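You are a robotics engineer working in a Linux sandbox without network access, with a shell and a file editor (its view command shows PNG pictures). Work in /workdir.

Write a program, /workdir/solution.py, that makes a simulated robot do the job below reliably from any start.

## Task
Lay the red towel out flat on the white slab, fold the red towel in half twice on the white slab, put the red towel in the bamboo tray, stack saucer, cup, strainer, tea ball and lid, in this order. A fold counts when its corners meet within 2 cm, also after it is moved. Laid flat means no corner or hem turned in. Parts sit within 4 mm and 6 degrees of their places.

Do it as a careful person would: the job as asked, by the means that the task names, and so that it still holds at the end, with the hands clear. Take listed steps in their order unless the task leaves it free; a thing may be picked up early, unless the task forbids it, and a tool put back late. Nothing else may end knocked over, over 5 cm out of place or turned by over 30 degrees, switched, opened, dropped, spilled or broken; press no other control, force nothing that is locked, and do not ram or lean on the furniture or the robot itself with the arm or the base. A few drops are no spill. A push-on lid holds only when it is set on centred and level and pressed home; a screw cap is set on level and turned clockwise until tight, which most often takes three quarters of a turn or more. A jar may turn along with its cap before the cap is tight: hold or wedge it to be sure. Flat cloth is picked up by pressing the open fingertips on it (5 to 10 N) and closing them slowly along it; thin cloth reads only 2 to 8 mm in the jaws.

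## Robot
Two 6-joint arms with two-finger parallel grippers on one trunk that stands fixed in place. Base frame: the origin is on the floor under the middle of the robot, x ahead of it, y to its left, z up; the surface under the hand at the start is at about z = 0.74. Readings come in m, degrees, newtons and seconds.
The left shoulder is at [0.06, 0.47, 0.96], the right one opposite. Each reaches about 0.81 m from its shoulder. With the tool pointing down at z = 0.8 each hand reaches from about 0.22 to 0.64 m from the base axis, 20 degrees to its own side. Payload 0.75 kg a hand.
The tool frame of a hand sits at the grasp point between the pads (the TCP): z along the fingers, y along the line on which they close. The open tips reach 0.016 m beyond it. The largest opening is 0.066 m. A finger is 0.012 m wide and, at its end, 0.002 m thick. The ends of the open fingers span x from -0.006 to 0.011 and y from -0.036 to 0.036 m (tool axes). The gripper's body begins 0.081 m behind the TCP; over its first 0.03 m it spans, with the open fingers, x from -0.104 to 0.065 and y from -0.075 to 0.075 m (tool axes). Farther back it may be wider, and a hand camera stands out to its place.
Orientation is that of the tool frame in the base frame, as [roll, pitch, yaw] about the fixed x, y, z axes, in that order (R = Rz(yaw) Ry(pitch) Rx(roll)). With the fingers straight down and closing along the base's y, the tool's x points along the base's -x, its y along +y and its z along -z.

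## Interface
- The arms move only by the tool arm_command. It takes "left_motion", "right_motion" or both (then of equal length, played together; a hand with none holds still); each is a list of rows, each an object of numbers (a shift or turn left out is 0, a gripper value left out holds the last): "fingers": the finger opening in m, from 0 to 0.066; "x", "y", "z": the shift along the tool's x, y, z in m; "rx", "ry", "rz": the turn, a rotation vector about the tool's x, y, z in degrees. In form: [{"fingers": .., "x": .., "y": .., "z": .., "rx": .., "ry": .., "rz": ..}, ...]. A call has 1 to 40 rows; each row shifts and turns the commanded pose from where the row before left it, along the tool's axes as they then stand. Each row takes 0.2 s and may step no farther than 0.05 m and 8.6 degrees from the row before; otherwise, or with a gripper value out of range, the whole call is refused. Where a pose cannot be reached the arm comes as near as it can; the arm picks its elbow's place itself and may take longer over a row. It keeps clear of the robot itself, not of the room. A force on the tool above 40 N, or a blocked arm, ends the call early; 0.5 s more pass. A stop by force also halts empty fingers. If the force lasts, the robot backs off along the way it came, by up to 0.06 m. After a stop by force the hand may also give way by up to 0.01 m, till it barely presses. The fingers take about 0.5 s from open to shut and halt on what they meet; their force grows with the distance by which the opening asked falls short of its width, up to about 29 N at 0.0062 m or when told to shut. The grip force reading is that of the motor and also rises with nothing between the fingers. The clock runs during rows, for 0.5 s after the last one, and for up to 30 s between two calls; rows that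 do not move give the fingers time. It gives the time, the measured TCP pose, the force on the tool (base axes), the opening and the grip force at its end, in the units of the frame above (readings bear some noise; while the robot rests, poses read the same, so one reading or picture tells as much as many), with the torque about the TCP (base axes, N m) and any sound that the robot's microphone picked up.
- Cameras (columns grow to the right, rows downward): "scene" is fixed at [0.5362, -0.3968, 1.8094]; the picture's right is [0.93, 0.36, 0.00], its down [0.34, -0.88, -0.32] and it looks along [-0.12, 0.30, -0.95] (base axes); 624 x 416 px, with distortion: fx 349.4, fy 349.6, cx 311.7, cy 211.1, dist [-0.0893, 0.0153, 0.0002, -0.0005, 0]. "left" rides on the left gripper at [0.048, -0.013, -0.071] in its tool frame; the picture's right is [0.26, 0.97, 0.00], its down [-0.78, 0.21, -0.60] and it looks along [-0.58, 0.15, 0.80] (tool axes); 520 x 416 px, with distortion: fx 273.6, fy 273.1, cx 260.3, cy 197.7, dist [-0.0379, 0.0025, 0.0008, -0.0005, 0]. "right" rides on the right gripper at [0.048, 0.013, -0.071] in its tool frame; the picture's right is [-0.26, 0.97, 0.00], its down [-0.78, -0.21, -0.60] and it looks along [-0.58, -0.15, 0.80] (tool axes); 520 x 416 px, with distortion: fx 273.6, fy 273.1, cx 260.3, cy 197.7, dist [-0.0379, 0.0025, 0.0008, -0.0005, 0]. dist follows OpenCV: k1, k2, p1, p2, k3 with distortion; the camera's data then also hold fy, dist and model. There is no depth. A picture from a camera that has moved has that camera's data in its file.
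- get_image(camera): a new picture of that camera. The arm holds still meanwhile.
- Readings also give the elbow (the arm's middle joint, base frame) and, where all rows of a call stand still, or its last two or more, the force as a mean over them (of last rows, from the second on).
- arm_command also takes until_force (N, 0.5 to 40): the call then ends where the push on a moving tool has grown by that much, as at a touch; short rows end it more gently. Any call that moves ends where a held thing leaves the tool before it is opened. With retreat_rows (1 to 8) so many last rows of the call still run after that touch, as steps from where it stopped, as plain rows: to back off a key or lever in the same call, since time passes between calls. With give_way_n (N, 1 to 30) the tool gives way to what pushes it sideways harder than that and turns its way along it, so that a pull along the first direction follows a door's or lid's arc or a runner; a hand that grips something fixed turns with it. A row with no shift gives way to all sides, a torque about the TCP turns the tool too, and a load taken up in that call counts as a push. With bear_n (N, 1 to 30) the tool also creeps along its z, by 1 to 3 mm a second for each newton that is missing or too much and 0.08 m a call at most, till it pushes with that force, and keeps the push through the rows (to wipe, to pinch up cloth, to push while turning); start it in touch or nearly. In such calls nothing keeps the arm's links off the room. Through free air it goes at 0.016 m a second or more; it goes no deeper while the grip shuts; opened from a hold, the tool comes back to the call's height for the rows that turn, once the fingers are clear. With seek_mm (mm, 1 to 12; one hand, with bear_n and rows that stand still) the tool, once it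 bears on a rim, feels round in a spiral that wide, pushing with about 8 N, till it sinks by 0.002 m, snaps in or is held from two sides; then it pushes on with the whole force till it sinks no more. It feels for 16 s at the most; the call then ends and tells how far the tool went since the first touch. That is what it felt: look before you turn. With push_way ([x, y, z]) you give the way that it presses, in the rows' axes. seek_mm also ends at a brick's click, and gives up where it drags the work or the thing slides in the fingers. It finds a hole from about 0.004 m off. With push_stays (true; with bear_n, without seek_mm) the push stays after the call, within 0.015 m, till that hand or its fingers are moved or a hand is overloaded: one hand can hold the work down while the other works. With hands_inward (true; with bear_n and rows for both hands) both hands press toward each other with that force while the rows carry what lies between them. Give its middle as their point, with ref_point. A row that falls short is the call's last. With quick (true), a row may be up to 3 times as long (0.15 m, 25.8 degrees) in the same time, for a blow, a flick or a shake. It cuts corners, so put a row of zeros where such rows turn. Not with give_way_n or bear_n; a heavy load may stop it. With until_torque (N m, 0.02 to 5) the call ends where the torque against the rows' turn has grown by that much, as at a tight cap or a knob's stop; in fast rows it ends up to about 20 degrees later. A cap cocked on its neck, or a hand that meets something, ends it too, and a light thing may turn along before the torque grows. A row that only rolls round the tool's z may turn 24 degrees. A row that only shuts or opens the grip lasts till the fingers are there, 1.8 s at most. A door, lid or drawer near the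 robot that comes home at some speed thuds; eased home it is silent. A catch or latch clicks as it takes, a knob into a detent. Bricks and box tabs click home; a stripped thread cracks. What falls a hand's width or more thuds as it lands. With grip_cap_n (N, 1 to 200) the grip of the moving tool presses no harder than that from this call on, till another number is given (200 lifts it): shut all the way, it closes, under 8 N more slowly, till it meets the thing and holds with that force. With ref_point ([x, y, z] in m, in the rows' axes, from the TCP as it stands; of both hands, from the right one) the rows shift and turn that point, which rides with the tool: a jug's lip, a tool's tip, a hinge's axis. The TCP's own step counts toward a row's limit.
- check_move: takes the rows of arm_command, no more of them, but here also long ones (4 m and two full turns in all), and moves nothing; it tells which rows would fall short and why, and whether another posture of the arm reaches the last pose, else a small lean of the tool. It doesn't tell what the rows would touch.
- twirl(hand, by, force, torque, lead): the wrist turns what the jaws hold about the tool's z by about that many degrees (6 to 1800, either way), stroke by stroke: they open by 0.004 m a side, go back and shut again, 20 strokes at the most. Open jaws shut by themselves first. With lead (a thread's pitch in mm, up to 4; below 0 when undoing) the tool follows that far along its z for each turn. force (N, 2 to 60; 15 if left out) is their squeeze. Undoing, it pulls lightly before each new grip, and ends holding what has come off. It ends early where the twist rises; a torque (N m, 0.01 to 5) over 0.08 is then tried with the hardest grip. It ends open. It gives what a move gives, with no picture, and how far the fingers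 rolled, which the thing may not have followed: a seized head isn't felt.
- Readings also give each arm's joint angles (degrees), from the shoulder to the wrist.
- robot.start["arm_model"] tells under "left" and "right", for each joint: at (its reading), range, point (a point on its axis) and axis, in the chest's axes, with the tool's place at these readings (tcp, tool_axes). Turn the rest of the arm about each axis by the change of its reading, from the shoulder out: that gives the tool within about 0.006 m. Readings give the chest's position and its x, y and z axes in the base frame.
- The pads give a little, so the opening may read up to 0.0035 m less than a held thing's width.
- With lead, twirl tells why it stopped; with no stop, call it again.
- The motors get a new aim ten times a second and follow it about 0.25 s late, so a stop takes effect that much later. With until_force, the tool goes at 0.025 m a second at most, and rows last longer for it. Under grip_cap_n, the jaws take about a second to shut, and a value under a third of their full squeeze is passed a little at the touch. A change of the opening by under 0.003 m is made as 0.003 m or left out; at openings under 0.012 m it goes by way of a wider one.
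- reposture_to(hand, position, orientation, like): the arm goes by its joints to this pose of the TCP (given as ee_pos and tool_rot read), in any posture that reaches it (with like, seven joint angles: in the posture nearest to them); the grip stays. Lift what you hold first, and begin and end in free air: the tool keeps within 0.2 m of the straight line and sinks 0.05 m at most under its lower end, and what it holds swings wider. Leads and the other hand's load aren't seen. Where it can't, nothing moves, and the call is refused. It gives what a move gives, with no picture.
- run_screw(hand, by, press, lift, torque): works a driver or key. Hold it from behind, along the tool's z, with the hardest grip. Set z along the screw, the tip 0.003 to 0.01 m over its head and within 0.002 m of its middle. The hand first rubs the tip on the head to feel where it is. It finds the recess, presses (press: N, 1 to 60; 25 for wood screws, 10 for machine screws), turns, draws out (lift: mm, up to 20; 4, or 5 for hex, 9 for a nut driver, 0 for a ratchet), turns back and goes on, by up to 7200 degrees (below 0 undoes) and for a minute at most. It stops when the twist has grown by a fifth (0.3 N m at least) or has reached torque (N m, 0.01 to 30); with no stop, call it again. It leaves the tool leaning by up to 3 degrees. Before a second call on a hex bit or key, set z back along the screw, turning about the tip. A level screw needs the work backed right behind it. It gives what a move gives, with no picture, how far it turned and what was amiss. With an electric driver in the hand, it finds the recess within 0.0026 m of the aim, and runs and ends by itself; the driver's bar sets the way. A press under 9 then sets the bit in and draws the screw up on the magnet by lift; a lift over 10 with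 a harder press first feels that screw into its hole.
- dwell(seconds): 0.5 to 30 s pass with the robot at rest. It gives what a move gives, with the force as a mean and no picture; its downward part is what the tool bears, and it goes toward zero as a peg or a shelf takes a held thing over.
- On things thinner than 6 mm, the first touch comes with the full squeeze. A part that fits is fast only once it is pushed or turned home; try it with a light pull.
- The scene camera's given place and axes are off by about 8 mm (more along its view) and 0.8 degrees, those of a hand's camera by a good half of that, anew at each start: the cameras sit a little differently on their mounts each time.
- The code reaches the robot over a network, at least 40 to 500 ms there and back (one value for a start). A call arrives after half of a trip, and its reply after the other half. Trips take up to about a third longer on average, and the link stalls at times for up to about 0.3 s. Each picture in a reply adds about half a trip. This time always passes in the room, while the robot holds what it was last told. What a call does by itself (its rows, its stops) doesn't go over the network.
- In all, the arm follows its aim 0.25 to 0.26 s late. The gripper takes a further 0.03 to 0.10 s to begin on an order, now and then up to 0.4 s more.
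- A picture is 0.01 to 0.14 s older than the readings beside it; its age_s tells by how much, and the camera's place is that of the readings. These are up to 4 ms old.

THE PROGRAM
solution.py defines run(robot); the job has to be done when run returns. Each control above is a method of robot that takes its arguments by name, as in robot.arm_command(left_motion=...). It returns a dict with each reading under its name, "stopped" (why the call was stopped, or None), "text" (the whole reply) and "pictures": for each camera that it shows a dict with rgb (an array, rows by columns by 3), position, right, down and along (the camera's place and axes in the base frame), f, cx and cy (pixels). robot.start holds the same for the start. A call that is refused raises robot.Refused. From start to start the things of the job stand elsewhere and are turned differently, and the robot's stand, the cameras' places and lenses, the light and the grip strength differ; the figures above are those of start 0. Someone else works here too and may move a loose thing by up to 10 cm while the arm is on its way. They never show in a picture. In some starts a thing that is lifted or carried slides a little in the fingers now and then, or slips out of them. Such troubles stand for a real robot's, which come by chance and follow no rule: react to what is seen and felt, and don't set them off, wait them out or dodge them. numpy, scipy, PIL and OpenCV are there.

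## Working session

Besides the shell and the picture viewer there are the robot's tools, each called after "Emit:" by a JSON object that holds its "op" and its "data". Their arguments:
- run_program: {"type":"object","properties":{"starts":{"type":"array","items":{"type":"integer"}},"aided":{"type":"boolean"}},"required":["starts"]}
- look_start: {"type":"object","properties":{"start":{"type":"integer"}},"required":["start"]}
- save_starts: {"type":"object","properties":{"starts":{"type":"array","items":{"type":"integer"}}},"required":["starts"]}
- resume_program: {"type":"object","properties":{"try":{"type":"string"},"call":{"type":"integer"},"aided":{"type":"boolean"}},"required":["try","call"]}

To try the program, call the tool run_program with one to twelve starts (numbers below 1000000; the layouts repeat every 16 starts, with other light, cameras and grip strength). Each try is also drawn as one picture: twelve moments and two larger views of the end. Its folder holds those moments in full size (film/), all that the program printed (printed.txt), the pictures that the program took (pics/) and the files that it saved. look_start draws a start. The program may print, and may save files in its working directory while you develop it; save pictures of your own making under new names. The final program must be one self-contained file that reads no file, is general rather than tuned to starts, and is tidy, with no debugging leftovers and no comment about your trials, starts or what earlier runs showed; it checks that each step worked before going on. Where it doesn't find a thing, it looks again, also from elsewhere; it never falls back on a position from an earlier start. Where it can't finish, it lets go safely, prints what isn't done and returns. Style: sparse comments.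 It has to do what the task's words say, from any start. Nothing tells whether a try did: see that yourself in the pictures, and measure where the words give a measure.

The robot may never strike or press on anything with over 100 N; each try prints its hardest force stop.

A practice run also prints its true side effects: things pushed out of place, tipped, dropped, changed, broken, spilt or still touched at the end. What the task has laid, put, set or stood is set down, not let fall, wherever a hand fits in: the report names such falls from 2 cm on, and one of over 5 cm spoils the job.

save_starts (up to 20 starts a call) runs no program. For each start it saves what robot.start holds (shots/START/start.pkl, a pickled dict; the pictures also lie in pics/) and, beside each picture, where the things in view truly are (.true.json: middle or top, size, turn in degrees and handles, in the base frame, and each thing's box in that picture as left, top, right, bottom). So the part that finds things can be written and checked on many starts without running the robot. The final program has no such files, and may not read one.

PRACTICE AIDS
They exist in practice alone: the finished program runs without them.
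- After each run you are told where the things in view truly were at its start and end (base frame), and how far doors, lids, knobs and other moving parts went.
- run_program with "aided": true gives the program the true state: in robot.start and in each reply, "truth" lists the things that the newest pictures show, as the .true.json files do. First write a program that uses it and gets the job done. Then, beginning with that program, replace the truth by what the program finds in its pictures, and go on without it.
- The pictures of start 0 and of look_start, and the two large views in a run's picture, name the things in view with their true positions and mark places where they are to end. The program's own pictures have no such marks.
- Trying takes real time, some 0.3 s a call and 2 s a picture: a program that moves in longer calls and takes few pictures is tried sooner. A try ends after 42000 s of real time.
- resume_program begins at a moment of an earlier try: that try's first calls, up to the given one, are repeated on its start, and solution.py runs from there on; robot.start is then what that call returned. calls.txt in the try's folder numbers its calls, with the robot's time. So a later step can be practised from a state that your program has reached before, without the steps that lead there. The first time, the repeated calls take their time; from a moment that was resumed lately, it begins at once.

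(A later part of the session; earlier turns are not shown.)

```bash
cd /workdir && ls && ls src && wc -l src/*.py && cat mk.sh && cat src/base.py
```

```text
__pycache__
an1.py
an2.py
an3.py
an4.py
an5.py
an6.py
an7.py
an8.py
g.py
hv.py
lay.py
lib.py
mk.sh
mont.py
off.py
pics
pin.py
runs
sh.py
shots
solution.py
src
start0
t1.py
t2.py
t3.py
t4.py
t5.py
t6.py
t7.py
t8.py
t9.py
v
variant.txt
z.py
base.py
calib.py
cam.py
cloth.py
dev.py
e1.py
e10.py
e11.py
e12.py
e13.py
e14.py
e15.py
e16.py
e17.py
e18.py
e19.py
e2.py
e20.py
e21.py
e22.py
e23.py
e24.py
e25.py
e26.py
e27.py
e28.py
e29.py
e3.py
e30.py
e31.py
e32.py
e33.py
e34.py
e35.py
e36.py
e4.py
e5.py
e6.py
e7.py
e8.py
e9.py
fold.py
fold_old.py
parts.py
tea.py
tea_roll.py
towel.py
tray.py
x.py
   287 src/base.py
   118 src/calib.py
   111 src/cam.py
    98 src/cloth.py
    95 src/dev.py
    28 src/e1.py
    28 src/e10.py
    29 src/e11.py
    33 src/e12.py
    15 src/e13.py
    29 src/e14.py
    27 src/e15.py
    30 src/e16.py
    32 src/e17.py
    23 src/e18.py
    20 src/e19.py
    53 src/e2.py
    17 src/e20.py
    15 src/e21.py
    38 src/e22.py
    29 src/e23.py
    23 src/e24.py
    11 src/e25.py
    31 src/e26.py
    21 src/e27.py
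    13 src/e28.py
    16 src/e29.py
    17 src/e3.py
    23 src/e30.py
    23 src/e31.py
    16 src/e32.py
    36 src/e33.py
    14 src/e34.py
     4 src/e35.py
    26 src/e36.py
    18 src/e4.py
    44 src/e5.py
    53 src/e6.py
    22 src/e7.py
    35 src/e8.py
     8 src/e9.py
   155 src/fold.py
   173 src/fold_old.py
   181 src/parts.py
   304 src/tea.py
   311 src/tea_roll.py
   193 src/towel.py
    56 src/tray.py
    73 src/x.py
  3055 total
#!/bin/bash
cd /workdir; f=""; for n in "$@"; do f="$f src/$n.py"; done; cat $f > solution.py; python3 -m py_compile solution.py && date
from functools import cached_property

import numpy as np
import cv2
from scipy import ndimage, optimize
from scipy.spatial.transform import Rotation as Rot

TIP = np.array([0.003, 0.0, 0.016])     # middle of the fingertips, tool axes
UPPER, FORE, WRIST = np.array([0.0595, 0.0, 0.3]), 0.3, 0.2
LOW = np.radians([-170, -100, 24, -170, 16, -172])
HIGH = np.radians([170, 68, 174, 170, 123, 172])
BAND = np.radians([0.12, 0.7, 0.4, 0.25, 0.22, 0.15])      # how far friction holds a joint behind its order
STIFF = np.array([45.0, 160, 140, 12, 35, 12])              # N m a radian
BODY_BALLS = [(x, y, -0.089, 0.017) for x in (-0.014, 0.014) for y in (-0.06, -0.03, 0, 0.03, 0.06)] + \
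             [(-0.085, 0, -0.115, 0.031), (-0.045, 0, -0.125, 0.02), (0, 0, -0.125, 0.032), (0, 0, -0.16, 0.032)]
FINGER_BALLS = [(0.003, 0.001, 0.011, 0.006), (0.002, 0.005, -0.004, 0.011), (0.001, 0.008, -0.027, 0.018), (0, 0.008, -0.055, 0.027)]
OPEN = 0.066
SLAB = (0.4, 0.5)
UP = np.array([0.0, 0.0, 1.0])


class Trouble(Exception):
    pass


class Slip(Exception):
    pass


# ---------------------------------------------------------------- geometry

def unit(v):
    v = np.asarray(v, float)
    return v / max(np.linalg.norm(v), 1e-9)


def dist(a, b):
    return float(np.linalg.norm(np.asarray(a)[:2] - np.asarray(b)[:2]))


def heading(v):
    return np.degrees(np.arctan2(v[1], v[0]))


def direction(deg):
    return np.array([np.cos(np.radians(deg)), np.sin(np.radians(deg)), 0.0])


def wrap(angle, period=360.0):
    return (angle + period / 2) % period - period / 2


def at(p, z):
    return np.array([p[0], p[1], z], float)


def about_y(a):
    c, s = np.cos(a), np.sin(a)
    return np.array([[c, 0, s], [0, 1, 0], [-s, 0, c]])


def about_z(a):
    c, s = np.cos(a), np.sin(a)
    return np.array([[c, -s, 0], [s, c, 0], [0, 0, 1]])


def turned(vector):
    return cv2.Rodrigues(np.array(vector, float))[0]


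def turn_between(Ra, Rb):
    return Rot.from_matrix(Ra.T @ Rb).as_rotvec()


def tool(yaw, tilt=0.0, spin=0.0):
    """Fingers down, leaning by tilt toward the heading yaw and closing across it, then spun about their own axis."""
    return about_z(np.radians(yaw)) @ about_y(np.radians(180 - tilt)) @ about_z(np.radians(spin))


# ---------------------------------------------------------------- arms

class Hand:
    """Poses are those of the fingertips' middle; joint vectors are in radians, without the offsets the motors don't see."""

    def __init__(self, name, start):
        self.name, self.side = name, 1.0 if name == 'left' else -1.0
        self.shoulder = np.array(start['chest position'], float) + start['arm_model'][name]['point'][1]
        self.offset, self.shift = np.zeros(6), np.zeros(3)
        self.mount = self.load = None
        self.read(start)
        self.order = self.aim = self.slack = self.q

    def links(self, q):
        upper = about_z(q[0]) @ about_y(q[1])
        fore = upper @ about_y(q[2])
        R = fore @ about_z(q[3]) @ about_y(q[4]) @ about_z(q[5])
        elbow = self.shoulder + self.shift + upper @ UPPER
        wrist = elbow + FORE * fore[:, 2]
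        return elbow, wrist, wrist + WRIST * R[:, 2], R

    def forward(self, q):
        _, _, tcp, R = self.links(q)
        return tcp + R @ TIP, R

    def inverse(self, tip, R, near):
        w = tip - R @ TIP - WRIST * R[:, 2] - self.shoulder - self.shift
        upper, crook = np.linalg.norm(UPPER), np.arctan2(UPPER[0], UPPER[2])
        bend = np.arccos(np.clip((w @ w - upper ** 2 - FORE ** 2) / (2 * upper * FORE), -1, 1))
        rise = np.arctan2(np.hypot(w[0], w[1]), w[2]) - np.arctan2(FORE * np.sin(bend), upper + FORE * np.cos(bend))
        arm = [np.arctan2(w[1], w[0]), rise - crook, bend + crook]
        M = (about_z(arm[0]) @ about_y(arm[1] + arm[2])).T @ R
        a, b, c = np.arctan2(M[1, 2], M[0, 2]), np.arccos(np.clip(M[2, 2], -1, 1)), np.arctan2(M[2, 1], -M[2, 0])
        return near + wrap(np.array(arm + [a, b, c]) - near, 2 * np.pi)

    def read(self, reply):
        n, s = self.name, -self.side
        j = reply[n + '_joint angles']
        R = Rot.from_euler('xyz', reply[n + '_tool_rot'], degrees=True).as_matrix()
        rough = np.radians([s * j[0], j[1], j[3], s * j[4], j[5], s * j[6]])
        fine = self.inverse(reply[n + '_ee_pos'] + self.shift + R @ TIP, R, rough)
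        self.q = fine if np.abs(fine - rough).max() < 0.01 else rough
        self.gap, self.force = reply[n + '_finger_gap'], np.array(reply[n + '_ft_force'], float)

    def order_for(self, aim, gain=1.0):
        """The order that brings the joints to aim: friction holds each a dead band behind its order, at slack."""
        change = aim - self.slack
        moves = np.abs(change) > 0.15 * BAND
        self.slack = np.where(moves, self.slack + change, self.slack)
        self.order = np.where(moves, self.slack + np.sign(change) * BAND - (1 - gain) * change, self.order)
        self.aim = aim
        return self.order

    def row(self, a, b):
        (_, _, p, R), (_, _, p2, R2) = self.links(a), self.links(b)
        return [*map(float, R.T @ (p2 - p)), *map(float, np.degrees(turn_between(R, R2)))]

    def pushing(self, force):
        """The aim at which the soft joints push with this force where the fingertips are held up."""
        tip = self.forward(self.aim)[0]
        return self.aim + np.array([(self.forward(self.aim + 1e-4 * e)[0] - tip) @ force for e in np.eye(6)]) / 1e-4 / STIFF

    @property
    def pose(self):
        return self.forward(self.q + self.offset)

    @property
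    def tip(self):
        return self.pose[0]

    @property
    def goal(self):
        return self.forward(self.aim + self.offset)

    def bearing(self, p):
        return heading(np.asarray(p)[:2] - self.shoulder[:2])

    def reaches(self, tip, R, spare=0.0):
        q = self.inverse(np.asarray(tip, float), R, np.array([0, 0, 1, 0, 1.0, 0]))
        return bool(np.all(q > LOW + np.radians(spare)) and np.all(q < HIGH - np.radians(spare)))

    def tilt_for(self, tip, yaw, wish=0.0):
        """The tilt nearest to wish with which tip is reached with ease, or None."""
        tilts = sorted(np.arange(-45.0, 80.0), key=lambda t: abs(t - wish))
        return next((t for t in tilts if self.reaches(tip, tool(yaw, t), 4)), None)

    def lean(self, tip, yaw=None, wish=0.0):
        yaw = self.bearing(tip) if yaw is None else yaw
        tilt = self.tilt_for(tip, yaw, wish)
        if tilt is None:
            raise Trouble(f'the {self.name} hand does not reach {np.round(tip, 2)}')
        return tool(yaw, tilt)

    def ease(self, tip, R, spare=4.0):
        """R, leant toward or away from the shoulder by as little as the reach needs."""
        axis = np.cross(direction(self.bearing(tip)), UP)
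        for tilt in sorted(np.radians(np.arange(-60.0, 80.0, 2)), key=abs):
            if self.reaches(tip, turned(tilt * axis) @ R, spare):
                return turned(tilt * axis) @ R
        raise Trouble(f'the {self.name} hand does not reach {np.round(tip, 2)}')

    def balls(self, tip, R, gap=OPEN):
        """Centres and radii of balls that fill the hand and the forearm."""
        fingers = [(x, s * (gap / 2 + y), z, r) for s in (-1, 1) for x, y, z, r in FINGER_BALLS]
        own = np.array(BODY_BALLS + fingers + [(0.05, -0.013 * self.side, -0.073, 0.017)])
        elbow, wrist, tcp, _ = self.links(self.inverse(np.asarray(tip, float), R, np.array([0, 0, 1, 0, 1.0, 0])))
        return np.r_[tcp + own[:, :3] @ R.T, np.linspace(wrist, elbow, 7)], np.r_[own[:, 3], [0.035] * 7]


def space(a, b):
    """Least distance between two sets of balls."""
    return float((np.linalg.norm(a[0][:, None] - b[0], axis=2) - a[1][:, None] - b[1]).min())


class Rig:
    def __init__(self, robot):
        self.robot = robot
        self.left, self.right = Hand('left', robot.start), Hand('right', robot.start)
        self.hands = (self.left, self.right)
        self.last = robot.start
        self.table = 0.74
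        self.scene = None
        self.white = {}

    def send(self, tracks, free=True, gain=1.0, **options):
        """tracks: hand -> [(joints, opening)], one a row. True if all rows were played."""
        rows = {h: [] for h in tracks}
        for steps in zip(*tracks.values()):
            before = {h: h.order for h in tracks}
            moves = {h: h.order_for(aim, gain) - before[h] for h, (aim, _) in zip(tracks, steps)}
            sizes = [np.linalg.norm(np.reshape(h.row(before[h], h.order), (2, 3)), axis=1) for h in tracks]
            n = int(np.max(sizes / np.array([0.045, 7.8]))) + 1
            for h, (_, opening) in zip(tracks, steps):
                for k in range(n):
                    row = dict(zip(('x', 'y', 'z', 'rx', 'ry', 'rz'), h.row(before[h] + moves[h] * k / n, before[h] + moves[h] * (k + 1) / n)))
                    rows[h].append(row if opening is None else dict(row, fingers=float(np.clip(opening, 0, OPEN))))
        played = True
        for k in range(0, len(rows[h]), 40):
            if played:
                self.last = self.robot.arm_command(**{h.name + '_motion': r[k:k + 40] for h, r in rows.items()}, **options)
                played = not (self.last['stopped'] or 'short by' in self.last['text'])
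        for h in self.hands:
            h.read(self.last)
        for h in tracks:
            if not played:
                h.order = h.aim = h.slack = h.q
            elif free:
                h.order, h.slack = h.order + h.q - h.slack, h.q
        return played

    def go(self, goals, step=0.03, turn=6.0, rest=0, **options):
        """goals: hand -> (tip, rotation, opening) or a list of such; None keeps a value. The hands move together."""
        goals = {h: g if isinstance(g, list) else [g] for h, g in goals.items()}
        tracks = {h: [] for h in goals}
        now = {h: h.goal for h in goals}
        for k in range(len(next(iter(goals.values())))):
            legs, n = {}, 1
            for h, g in goals.items():
                tip, R, opening = (tuple(g[k]) + (None, None))[:3]
                tip, R = now[h][0] if tip is None else np.asarray(tip, float), now[h][1] if R is None else R
                legs[h] = (*now[h], tip, turn_between(now[h][1], R), opening)
                n = max(n, np.linalg.norm(tip - now[h][0]) / step, np.degrees(np.linalg.norm(legs[h][3])) / turn)
                now[h] = (tip, R)
            n = int(np.ceil(n - 1e-6))
            for h, (a, Ra, b, w, opening) in legs.items():
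                for i in range(1, n + 1):
                    near, tip = (tracks[h][-1][0] if tracks[h] else h.aim) + h.offset, a + (b - a) * i / n
                    q = h.inverse(tip, h.ease(tip, Ra @ turned(w * i / n), 0), near)
                    tracks[h].append((q - h.offset, opening))
        return self.send({h: t + [t[-1]] * rest for h, t in tracks.items()}, **options)

    def settle(self, hands, within=0.0015, tries=3, height=None):
        """Repeats the last aim till the fingertips are there, within that much aside and that height."""
        for _ in range(tries):
            off = [h for h in hands if dist(h.tip, h.goal[0]) > within or abs(h.tip[2] - h.goal[0][2]) > (height or within)]
            if off:
                self.send({h: [(h.aim, None)] * 2 for h in off}, gain=0.5)

    def fingers(self, hands, opening, **options):
        """Moves only the fingers, and waits till they stand."""
        for _ in range(6):
            before = [h.gap for h in hands]
            self.last = self.robot.arm_command(**{h.name + '_motion': [{'fingers': float(opening)}] for h in hands}, **options)
            for h in self.hands:
                h.read(self.last)
            if all(abs(h.gap - gap) < 0.0004 or abs(h.gap - opening) < 0.001 for h, gap in zip(hands, before)):
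                break

    def picture(self, camera):
        self.seen = self.robot.get_image(camera=camera)
        return self.seen['pictures'][camera]

    def look(self, hand=None):
        return self.place(View(self.picture(hand.name if hand else 'scene'), hand))

    def place(self, view):
        hand = view.hand
        if self.scene is None:
            return view
        view.white = self.white[hand]
        view.clear = np.ones(view.rgb.shape[:2], np.uint8)
        if hand:
            _, _, tcp, R = hand.links(hand.q + hand.offset)
            view.p, view.R = tcp + R @ hand.mount[0], R @ hand.mount[1]
            view.clear[hand.fingers] = 0
        else:
            view.p, view.R = self.scene
        return view
```

```bash
cd /workdir && cat src/cam.py src/cloth.py src/dev.py
```

```text
# ---------------------------------------------------------------- cameras

class View:
    """A picture with the place and axes that its camera really had."""

    def __init__(self, picture, hand=None):
        self.rgb, self.hand = picture['rgb'], hand
        self.K = np.array([[picture['f'], 0, picture['cx']], [0, picture.get('fy', picture['f']), picture['cy']], [0, 0, 1.0]])
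        self.lens = np.array(picture.get('dist', np.zeros(5)), float)
        u, _, v = np.linalg.svd(np.array([picture['right'], picture['down'], picture['along']], float).T)
        self.p, self.R = np.array(picture['position'], float), u @ v
        self.f = self.K[0, 0]

    def pixels(self, points):
        c = (np.asarray(points, float) - self.p) @ self.R
        depth = np.where(c[..., 2] > 1e-3, c[..., 2], np.nan)
        x, y = c[..., 0] / depth, c[..., 1] / depth
        k1, k2, p1, p2, k3 = self.lens
        r = x * x + y * y
        r = np.where(r < 2.5, r, np.nan)
        s = 1 + r * (k1 + r * (k2 + r * k3))
        u, v = x * s + 2 * p1 * x * y + p2 * (r + 2 * x * x), y * s + p1 * (r + 2 * y * y) + 2 * p2 * x * y
        return np.nan_to_num(np.stack([u * self.K[0, 0] + self.K[0, 2], v * self.K[1, 1] + self.K[1, 2]], -1), nan=-1e4)

    def sights(self, pixels):
        """Lines of sight in the camera's own axes."""
        pixels = np.asarray(pixels, float).reshape(-1, 1, 2)
        if not len(pixels):
            return np.zeros((0, 3))
        stop = (cv2.TERM_CRITERIA_COUNT, 20, 0)
        flat = cv2.undistortPointsIter(pixels, self.K, self.lens, None, None, stop).reshape(-1, 2)
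        return np.c_[flat, np.ones(len(flat))]

    def on_plane(self, pixels, z):
        rays = self.sights(pixels) @ self.R.T
        return self.p + rays * ((z - self.p[2]) / np.minimum(rays[:, 2], -1e-3))[:, None]

    def within(self, pixels, margin=2):
        h, w = self.rgb.shape[:2]
        return np.all((pixels >= margin) & (pixels <= np.array([w, h]) - 1 - margin), -1)


def sample(image, pixels):
    pixels = np.asarray(pixels, float)
    if image.ndim == 3:
        return np.stack([sample(image[..., k], pixels) for k in range(image.shape[2])], -1)
    return ndimage.map_coordinates(image, [pixels[..., 1], pixels[..., 0]], order=1, mode='nearest')


def edge_points(image, least):
    """Sub-pixel edge points of a smooth one-channel image, with normals toward the brighter side."""
    gx, gy = cv2.Sobel(image, cv2.CV_32F, 1, 0) / 8, cv2.Sobel(image, cv2.CV_32F, 0, 1) / 8
    size = np.hypot(gx, gy)
    ys, xs = np.nonzero(size[4:-4, 4:-4] > least)
    ys, xs = ys + 4, xs + 4
    points, mid = np.c_[xs, ys].astype(float), size[ys, xs]
    normals = np.c_[gx[ys, xs], gy[ys, xs]] / mid[:, None]
    back, front = sample(size, points - normals), sample(size, points + normals)
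    crest = (mid >= back) & (mid > front)
    shift = 0.5 * (back - front) / np.minimum(back - 2 * mid + front, -1e-6)
    return (points + shift[:, None] * normals)[crest], normals[crest]


def slab_edges(view):
    """Points where white borders on wood, and the normals toward the white."""
    rgb = cv2.GaussianBlur(view.rgb.astype(np.float32), (0, 0), 1.0) + 1
    points, normals = edge_points(np.ascontiguousarray(rgb[..., 2]), 7)
    white, wood = sample(rgb, points + 3.5 * normals), sample(rgb, points - 3.5 * normals)
    r, g, b = (wood / white).T
    keep = (white[:, 2] > 100) & (white[:, 0] < 1.3 * white[:, 2]) & (wood[:, 0] > 55)
    keep &= (r > 1.3 * b) & (r < 2.6 * b) & (r > 1.15 * g) & (r < 1.7 * g) & (g > 1.1 * b)
    return points[keep], normals[keep]


def rectangle(centre, yaw, size, z):
    """Corners, counter-clockwise from the near right one."""
    signs = np.array([[-1, -1], [1, -1], [1, 1], [-1, 1]]) * np.asarray(size) / 2
    return at(centre, z) + np.c_[signs, np.zeros(4)] @ about_z(yaw).T


def find_slab(view, z):
    """Rough centre and yaw of the slab: its edge points vote for them."""
    points, normals = slab_edges(view)
    spots = view.on_plane(points, z)[:, :2]
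    along = view.on_plane(points + normals[:, ::-1] * [1, -1], z)[:, :2] - spots
    inward = view.on_plane(points + normals, z)[:, :2] - spots
    across = along[:, ::-1] * [1, -1] / np.linalg.norm(along, axis=1)[:, None]
    across *= np.sign(np.sum(across * inward, 1))[:, None]
    grid = np.stack(np.meshgrid(np.arange(0.2, 0.8, 0.008), np.arange(-0.4, 0.4, 0.008)), -1).reshape(-1, 2)
    best = (0, None, 0)
    for yaw in np.radians(np.arange(-20, 21, 2)):
        axes, votes = about_z(yaw)[:2, :2], np.zeros(len(grid))
        local, facing, centres = spots @ axes, across @ axes, grid @ axes
        for k in (0, 1):
            for sign in (-1, 1):
                own = local[facing[:, k] * -sign > 0.95][::2]
                near = np.abs(own[:, k] - centres[:, k, None] - sign * SLAB[k] / 2) < 0.008
                near &= np.abs(own[:, 1 - k] - centres[:, 1 - k, None]) < SLAB[1 - k] / 2
                votes += np.sqrt(near.sum(1))
        if votes.max() > best[0]:
            best = (votes.max(), grid[votes.argmax()], yaw)
    return best[1:] if best[0] > 10 else None


def off_line(p, R, sights, a, b):
    """Angle by which each sight misses the line from a to b, and the line's normal in the picture."""
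    normal = R.T @ np.cross(b - p, a - p)
    normal /= np.hypot(normal[0], normal[1])
    return sights @ normal, normal[:2]


# ---------------------------------------------------------------- seeing the towel

class Top:
    """What a view shows of a level square, as seen from above: rows run along x, columns along y."""

    def __init__(self, view, centre, half, step):
        self.view, self.step, self.origin = view, step, np.asarray(centre, float) - [half, half, 0]
        n = int(2 * half / step)
        pixels = view.pixels(self.places(np.stack(np.meshgrid(np.arange(n), np.arange(n)), -1))).astype(np.float32)
        self.rgb = cv2.remap(view.rgb, pixels, None, cv2.INTER_LINEAR).astype(np.float32) / view.white
        self.seen = cv2.remap(view.clear, pixels, None, cv2.INTER_NEAREST) > 0

    @cached_property
    def open(self):
        return self.shaped(self.seen, cv2.MORPH_ERODE, 0.008)

    @cached_property
    def red(self):
        r, g, b = np.moveaxis(self.rgb, -1, 0)
        return (r - g - 1.35 * np.maximum(g - b, 0)) / (r + 0.08)

    @cached_property
    def cloth(self):
        pink = self.shaped((self.red > 0.075) & (self.rgb[..., 0] - self.rgb[..., 1] > 0.03) & self.seen, cv2.MORPH_OPEN, 0.002)
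        red = self.shaped(pink & (self.red > 0.3), cv2.MORPH_OPEN, 0.004)
        return ndimage.binary_fill_holes(ndimage.binary_propagation(red, mask=self.shaped(pink, cv2.MORPH_CLOSE, 0.012)))

    def shaped(self, mask, how, width):
        n = int(width / self.step) | 1
        disc = cv2.getStructuringElement(cv2.MORPH_ELLIPSE, (n, n))
        return cv2.morphologyEx(mask.astype(np.uint8), how, disc, borderType=cv2.BORDER_CONSTANT, borderValue=0) > 0

    def places(self, pixels):
        pixels = np.asarray(pixels, float)
        return self.origin + self.step * np.stack([pixels[..., 1], pixels[..., 0], 0 * pixels[..., 0]], -1)

    def pixels(self, places):
        return (np.asarray(places, float) - self.origin)[..., 1::-1] / self.step

    def value(self, image, places):
        return sample(image.astype(np.float32), self.pixels(places))

    def outlines(self):
        """Of each piece of cloth, counter-clockwise, a point a millimetre."""
        for line in cv2.findContours(self.cloth.astype(np.uint8), cv2.RETR_EXTERNAL, cv2.CHAIN_APPROX_NONE)[0]:
            if cv2.contourArea(line) * self.step ** 2 > 5e-4:
                line = self.places(ndimage.gaussian_filter1d(line[:, 0].astype(float), 0.8, axis=0, mode='wrap'))
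                line = np.r_[line, line[:1]]
                way = np.r_[0, np.cumsum(np.linalg.norm(np.diff(line, axis=0), axis=1))]
                yield np.array([np.interp(np.arange(0, way[-1], 0.001), way, k) for k in line.T]).T

    def grain(self, places):
        """Heading of the stripes there, up to a quarter turn, and how clear it is."""
        smooth = cv2.GaussianBlur(self.red, (0, 0), 0.0008 / self.step)
        slope = self.value(cv2.Sobel(smooth, -1, 0, 1), places) + 1j * self.value(cv2.Sobel(smooth, -1, 1, 0), places)
        total = np.sum(slope ** 4 / (np.abs(slope) ** 2 + 1e-9))
        return np.degrees(np.angle(total)) / 4, abs(total) / (np.sum(np.abs(slope) ** 2) + 1e-9)


def straight(points):
    """Middle and direction of the line through the points, and how far they stray from it."""
    middle = points.mean(0)
    way = np.linalg.svd(points - middle)[2][0]
    way *= np.sign(way @ (points[-1] - points[0]))
    return middle, way, float(np.sqrt(np.mean(np.cross(points - middle, way)[:, 2] ** 2)))


class Corner:
    """Where two straight edges of the outline meet. flaw is under 1 for a corner of the towel; ear is how much of its tip is missing."""

    def __init__(self, top, line, k):
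        legs = [line[(k + s * np.arange(16, 46)) % len(line)] for s in (1, -1)]
        legs = [leg[top.value(top.open, leg) > 0.99] for leg in legs]
        self.flaw, self.point = np.inf, line[k]
        if min(map(len, legs)) < 12:
            return
        (p, a, bent_a), (q, b, bent_b) = map(straight, legs)
        self.point = p + a * np.cross(q - p, b)[2] / (np.cross(a, b)[2] + 1e-9)
        self.edges, self.inward = (a, b), unit(a + b)
        self.ear = float(np.linalg.norm(line - self.point, axis=1).min())
        steps = np.arange(0.008, 0.05, 0.001)
        inside = self.point + steps[:, None, None] * a + steps[:, None] * b
        grain, clear = top.grain(inside[top.value(top.cloth & top.open, inside) > 0.99])
        self.flaws = np.array([abs(np.degrees(np.arccos(np.clip(a @ b, -1, 1))) - 90) / 20, max(bent_a, bent_b) / 0.002, self.ear / 0.022,
                               abs(wrap(grain - heading(self.inward) - 45, 90)) / 14, (1 - clear) / 0.7])
        self.flaw = float(self.flaws.max() + 0.1 * self.flaws.sum()) / 1.3


def find_corners(top):
    found = []
    for line in top.outlines():
        ahead, behind = np.roll(line, -28, 0) - line, np.roll(line, 28, 0) - line
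        angle = np.degrees(np.arctan2(np.cross(ahead, behind)[:, 2], np.sum(ahead * behind, 1))) % 360
        peaks = (angle < 135) & (angle == ndimage.minimum_filter1d(angle, 35, mode='wrap')) & (top.value(top.open, line) > 0.99)
        found += [Corner(top, line, k) for k in np.nonzero(peaks)[0]]
    return sorted((c for c in found if c.flaw < 3), key=lambda c: c.flaw)

import pickle
np.set_printoptions(precision=4, suppress=True, linewidth=200)
LOG, MOVES = [], []
def truth(rig, name='red towel', reply=None):
    for t in (reply or rig.last).get('truth') or []:
        if t['name'] == name: return t
_look = Rig.look
def look(self, hand=None, tag=''):
    v = _look(self, hand); LOG[-1].update(p=v.p, R=v.R, tag=tag, table=self.table); return v
Rig.look = look
_picture = Rig.picture
def picture(self, cam, tag=''):
    pic = _picture(self, cam)
    LOG.append(dict(tag=tag, cam=cam, pic=pic, truth=self.seen.get('truth'), q={h.name: h.q.copy() for h in self.hands}, gap={h.name: h.gap for h in self.hands}, off={h.name: h.offset.copy() for h in self.hands}, clock=self.last['clock'], call=len(MOVES)))
    return pic
Rig.picture = picture
_send = Rig.send
def send(self, tracks, **o):
    ok = _send(self, tracks, **o)
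    MOVES.append({h.name: dict(aim=h.aim.copy(), goal=h.goal[0], order=h.order.copy(), q=h.q.copy(), F=h.force.copy(), gap=h.gap, moved=h in tracks, tip=h.tip) for h in self.hands} | dict(ok=ok, stopped=self.last['stopped'], clock=self.last['clock'], text=self.last['text'], n=len(next(iter(tracks.values()))), o=o))
    if not ok and not o.get('until_force'): print('!! call not played', self.last['clock'], self.last['stopped'], [l for l in self.last['text'].split('\n') if 'short' in l])
    return ok
Rig.send = send
def state(rig, tag, h=None):
    s = '%-8s t=%.0f ' % (tag, rig.last['clock'])
    for k in ([h] if h else rig.hands):
        s += '%s %s gap %.4f F %s | ' % (k.name[0], k.tip, k.gap, k.force)
    print(s)
def towel(rig, tag, show=True):
    rig.look(None, tag)
    t = truth(rig, reply=rig.seen)
    if t and show: print('  towel', tag, t['own_corners'], t['lies_open'], t['top_z'], {k: v for k, v in t.items() if k not in ('name', 'centre', 'corners', 'own_corners', 'lies_open', 'top_z', 'box')} or '')
    return t
def save(**extra):
    pickle.dump(dict(pics=LOG, moves=MOVES, **extra), open('log.pkl', 'wb'))

def mine(rig, p):
    s = np.array(truth(rig, 'white slab', rig.start0)['top'])
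    return (np.array(p) - s) @ about_z(rig.slab_yaw).T + rig.slab
def corners_now(rig, tag, show=True):
    t = towel(rig, tag, False); c = mine(rig, t['own_corners'])
    if show: print('  towel', tag, (c * 1000).round().astype(int).tolist(), t['lies_open'], t['top_z'])
    return c
def keep(rig):
    return dict(table=rig.table, slab=rig.slab, slab_yaw=rig.slab_yaw, scene=rig.scene, hands={h.name: (h.offset, h.shift, h.mount, h.fingers) for h in rig.hands},
                white={h.name if h else 'scene': w for h, w in rig.white.items()})
def resume(rig, run):
    S = pickle.load(open(f'/workdir/runs/{run}/log.pkl', 'rb'))
    rig.start0 = S.get('start0', S['start']); S = S['state']
    rig.table, rig.slab, rig.slab_yaw, rig.scene = S['table'], S['slab'], S['slab_yaw'], S['scene']
    rig.white = {None: S['white']['scene']}
    for h in rig.hands:
        h.offset, h.shift, h.mount, h.fingers = S['hands'][h.name]; rig.white[h] = S['white'][h.name]

def run(robot):
    rig = Rig(robot); rig.start0 = robot.start
    try: job(rig)
    except Trouble as e: print('TROUBLE', e)
    finally: save(start=robot.start, start0=rig.start0, state=keep(rig))

def variant():
    lines = open('/workdir/variant.txt').read().strip().split('\n')
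    open('/workdir/variant.txt', 'w').write('\n'.join(lines[1:]) + '\n')
    print('VARIANT', lines[0]); return eval(lines[0])
def spreadof(rig, tag):
    t = towel(rig, tag, False); c = mine(rig, t['own_corners'])
    d = max(dist(a, b) for a in c for b in c)
    print('  %s spread %.0f' % (tag, d * 1000), ((c - at(c.mean(0), rig.table)) * 1000).round().astype(int).tolist(), 'at', c.mean(0)[:2].round(3), t['lies_open'], t['top_z'])
    return c, mine(rig, t['corners'])
def press_open(rig, hands, to=0.064, force=3):
    down = {h: h.aim for h in hands}
    rig.send({h: [(h.pushing(-force * UP), o) for o in np.linspace(0, to, int(to / 0.008) + 1)] for h in hands}, free=False)
    for h in hands: h.aim = down[h]
    rig.go({h: (h.goal[0] + 0.05 * UP,) for h in hands}, step=0.015)
def audit(rig, path, gap=0.01):
    L, R = rig.hands
    print('  audit', [('' if all(h.reaches(*p[h][:2], 1) for h in p) else 'X', round(space(*(h.balls(*p[h][:2], gap) for h in rig.hands)) * 1000),
          round(min((b[0][:, 2] - b[1])[:14].min() - rig.table for b in (h.balls(*p[h][:2], gap) for h in rig.hands)) * 1000)) for p in path])
    return together(*path)
def true_tray(rig):
    rig.look(None, 'tray'); t = truth(rig, 'towel tray', rig.seen)
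    return at(mine(rig, t['top']), rig.table), wrap(t['yaw'] + 90 + np.degrees(rig.slab_yaw), 180)
def off_truth(rig, part, foot, axis):
    t = truth(rig, {'saucer': 'green saucer', 'cup': 'green tea cup', 'strainer': 'tea strainer', 'tea ball': 'pressed tea ball', 'lid': 'green cup lid'}[part.name], rig.seen)
    return '' if not t else 'T%s t%d' % (((foot + axis * part.height / 2 - mine(rig, t['centre'])) * 1000).round(1), t['tilt'])
def tea_report(rig):
    T = {t['name']: t for d in LOG for t in d['truth'] or []}
    c = [np.array(T[n]['centre']) for n in ('green saucer', 'green tea cup', 'tea strainer', 'pressed tea ball', 'green cup lid')]
    print('TEA', [('%.1f' % (dist(c[a], c[b]) * 1000), '%.0f' % ((c[a][2] - c[b][2]) * 1000)) for a, b in ((1, 0), (2, 1), (3, 2), (4, 2))], rig.last['clock'])
import builtins, io
_out = open('mine.txt', 'w')
def print(*a, **k):
    builtins.print(*a, **k, file=_out); _out.flush()
    if str(a[0]).startswith(('TEA', 'TROUBLE', 'RESULT')): builtins.print(*a, **k)
```

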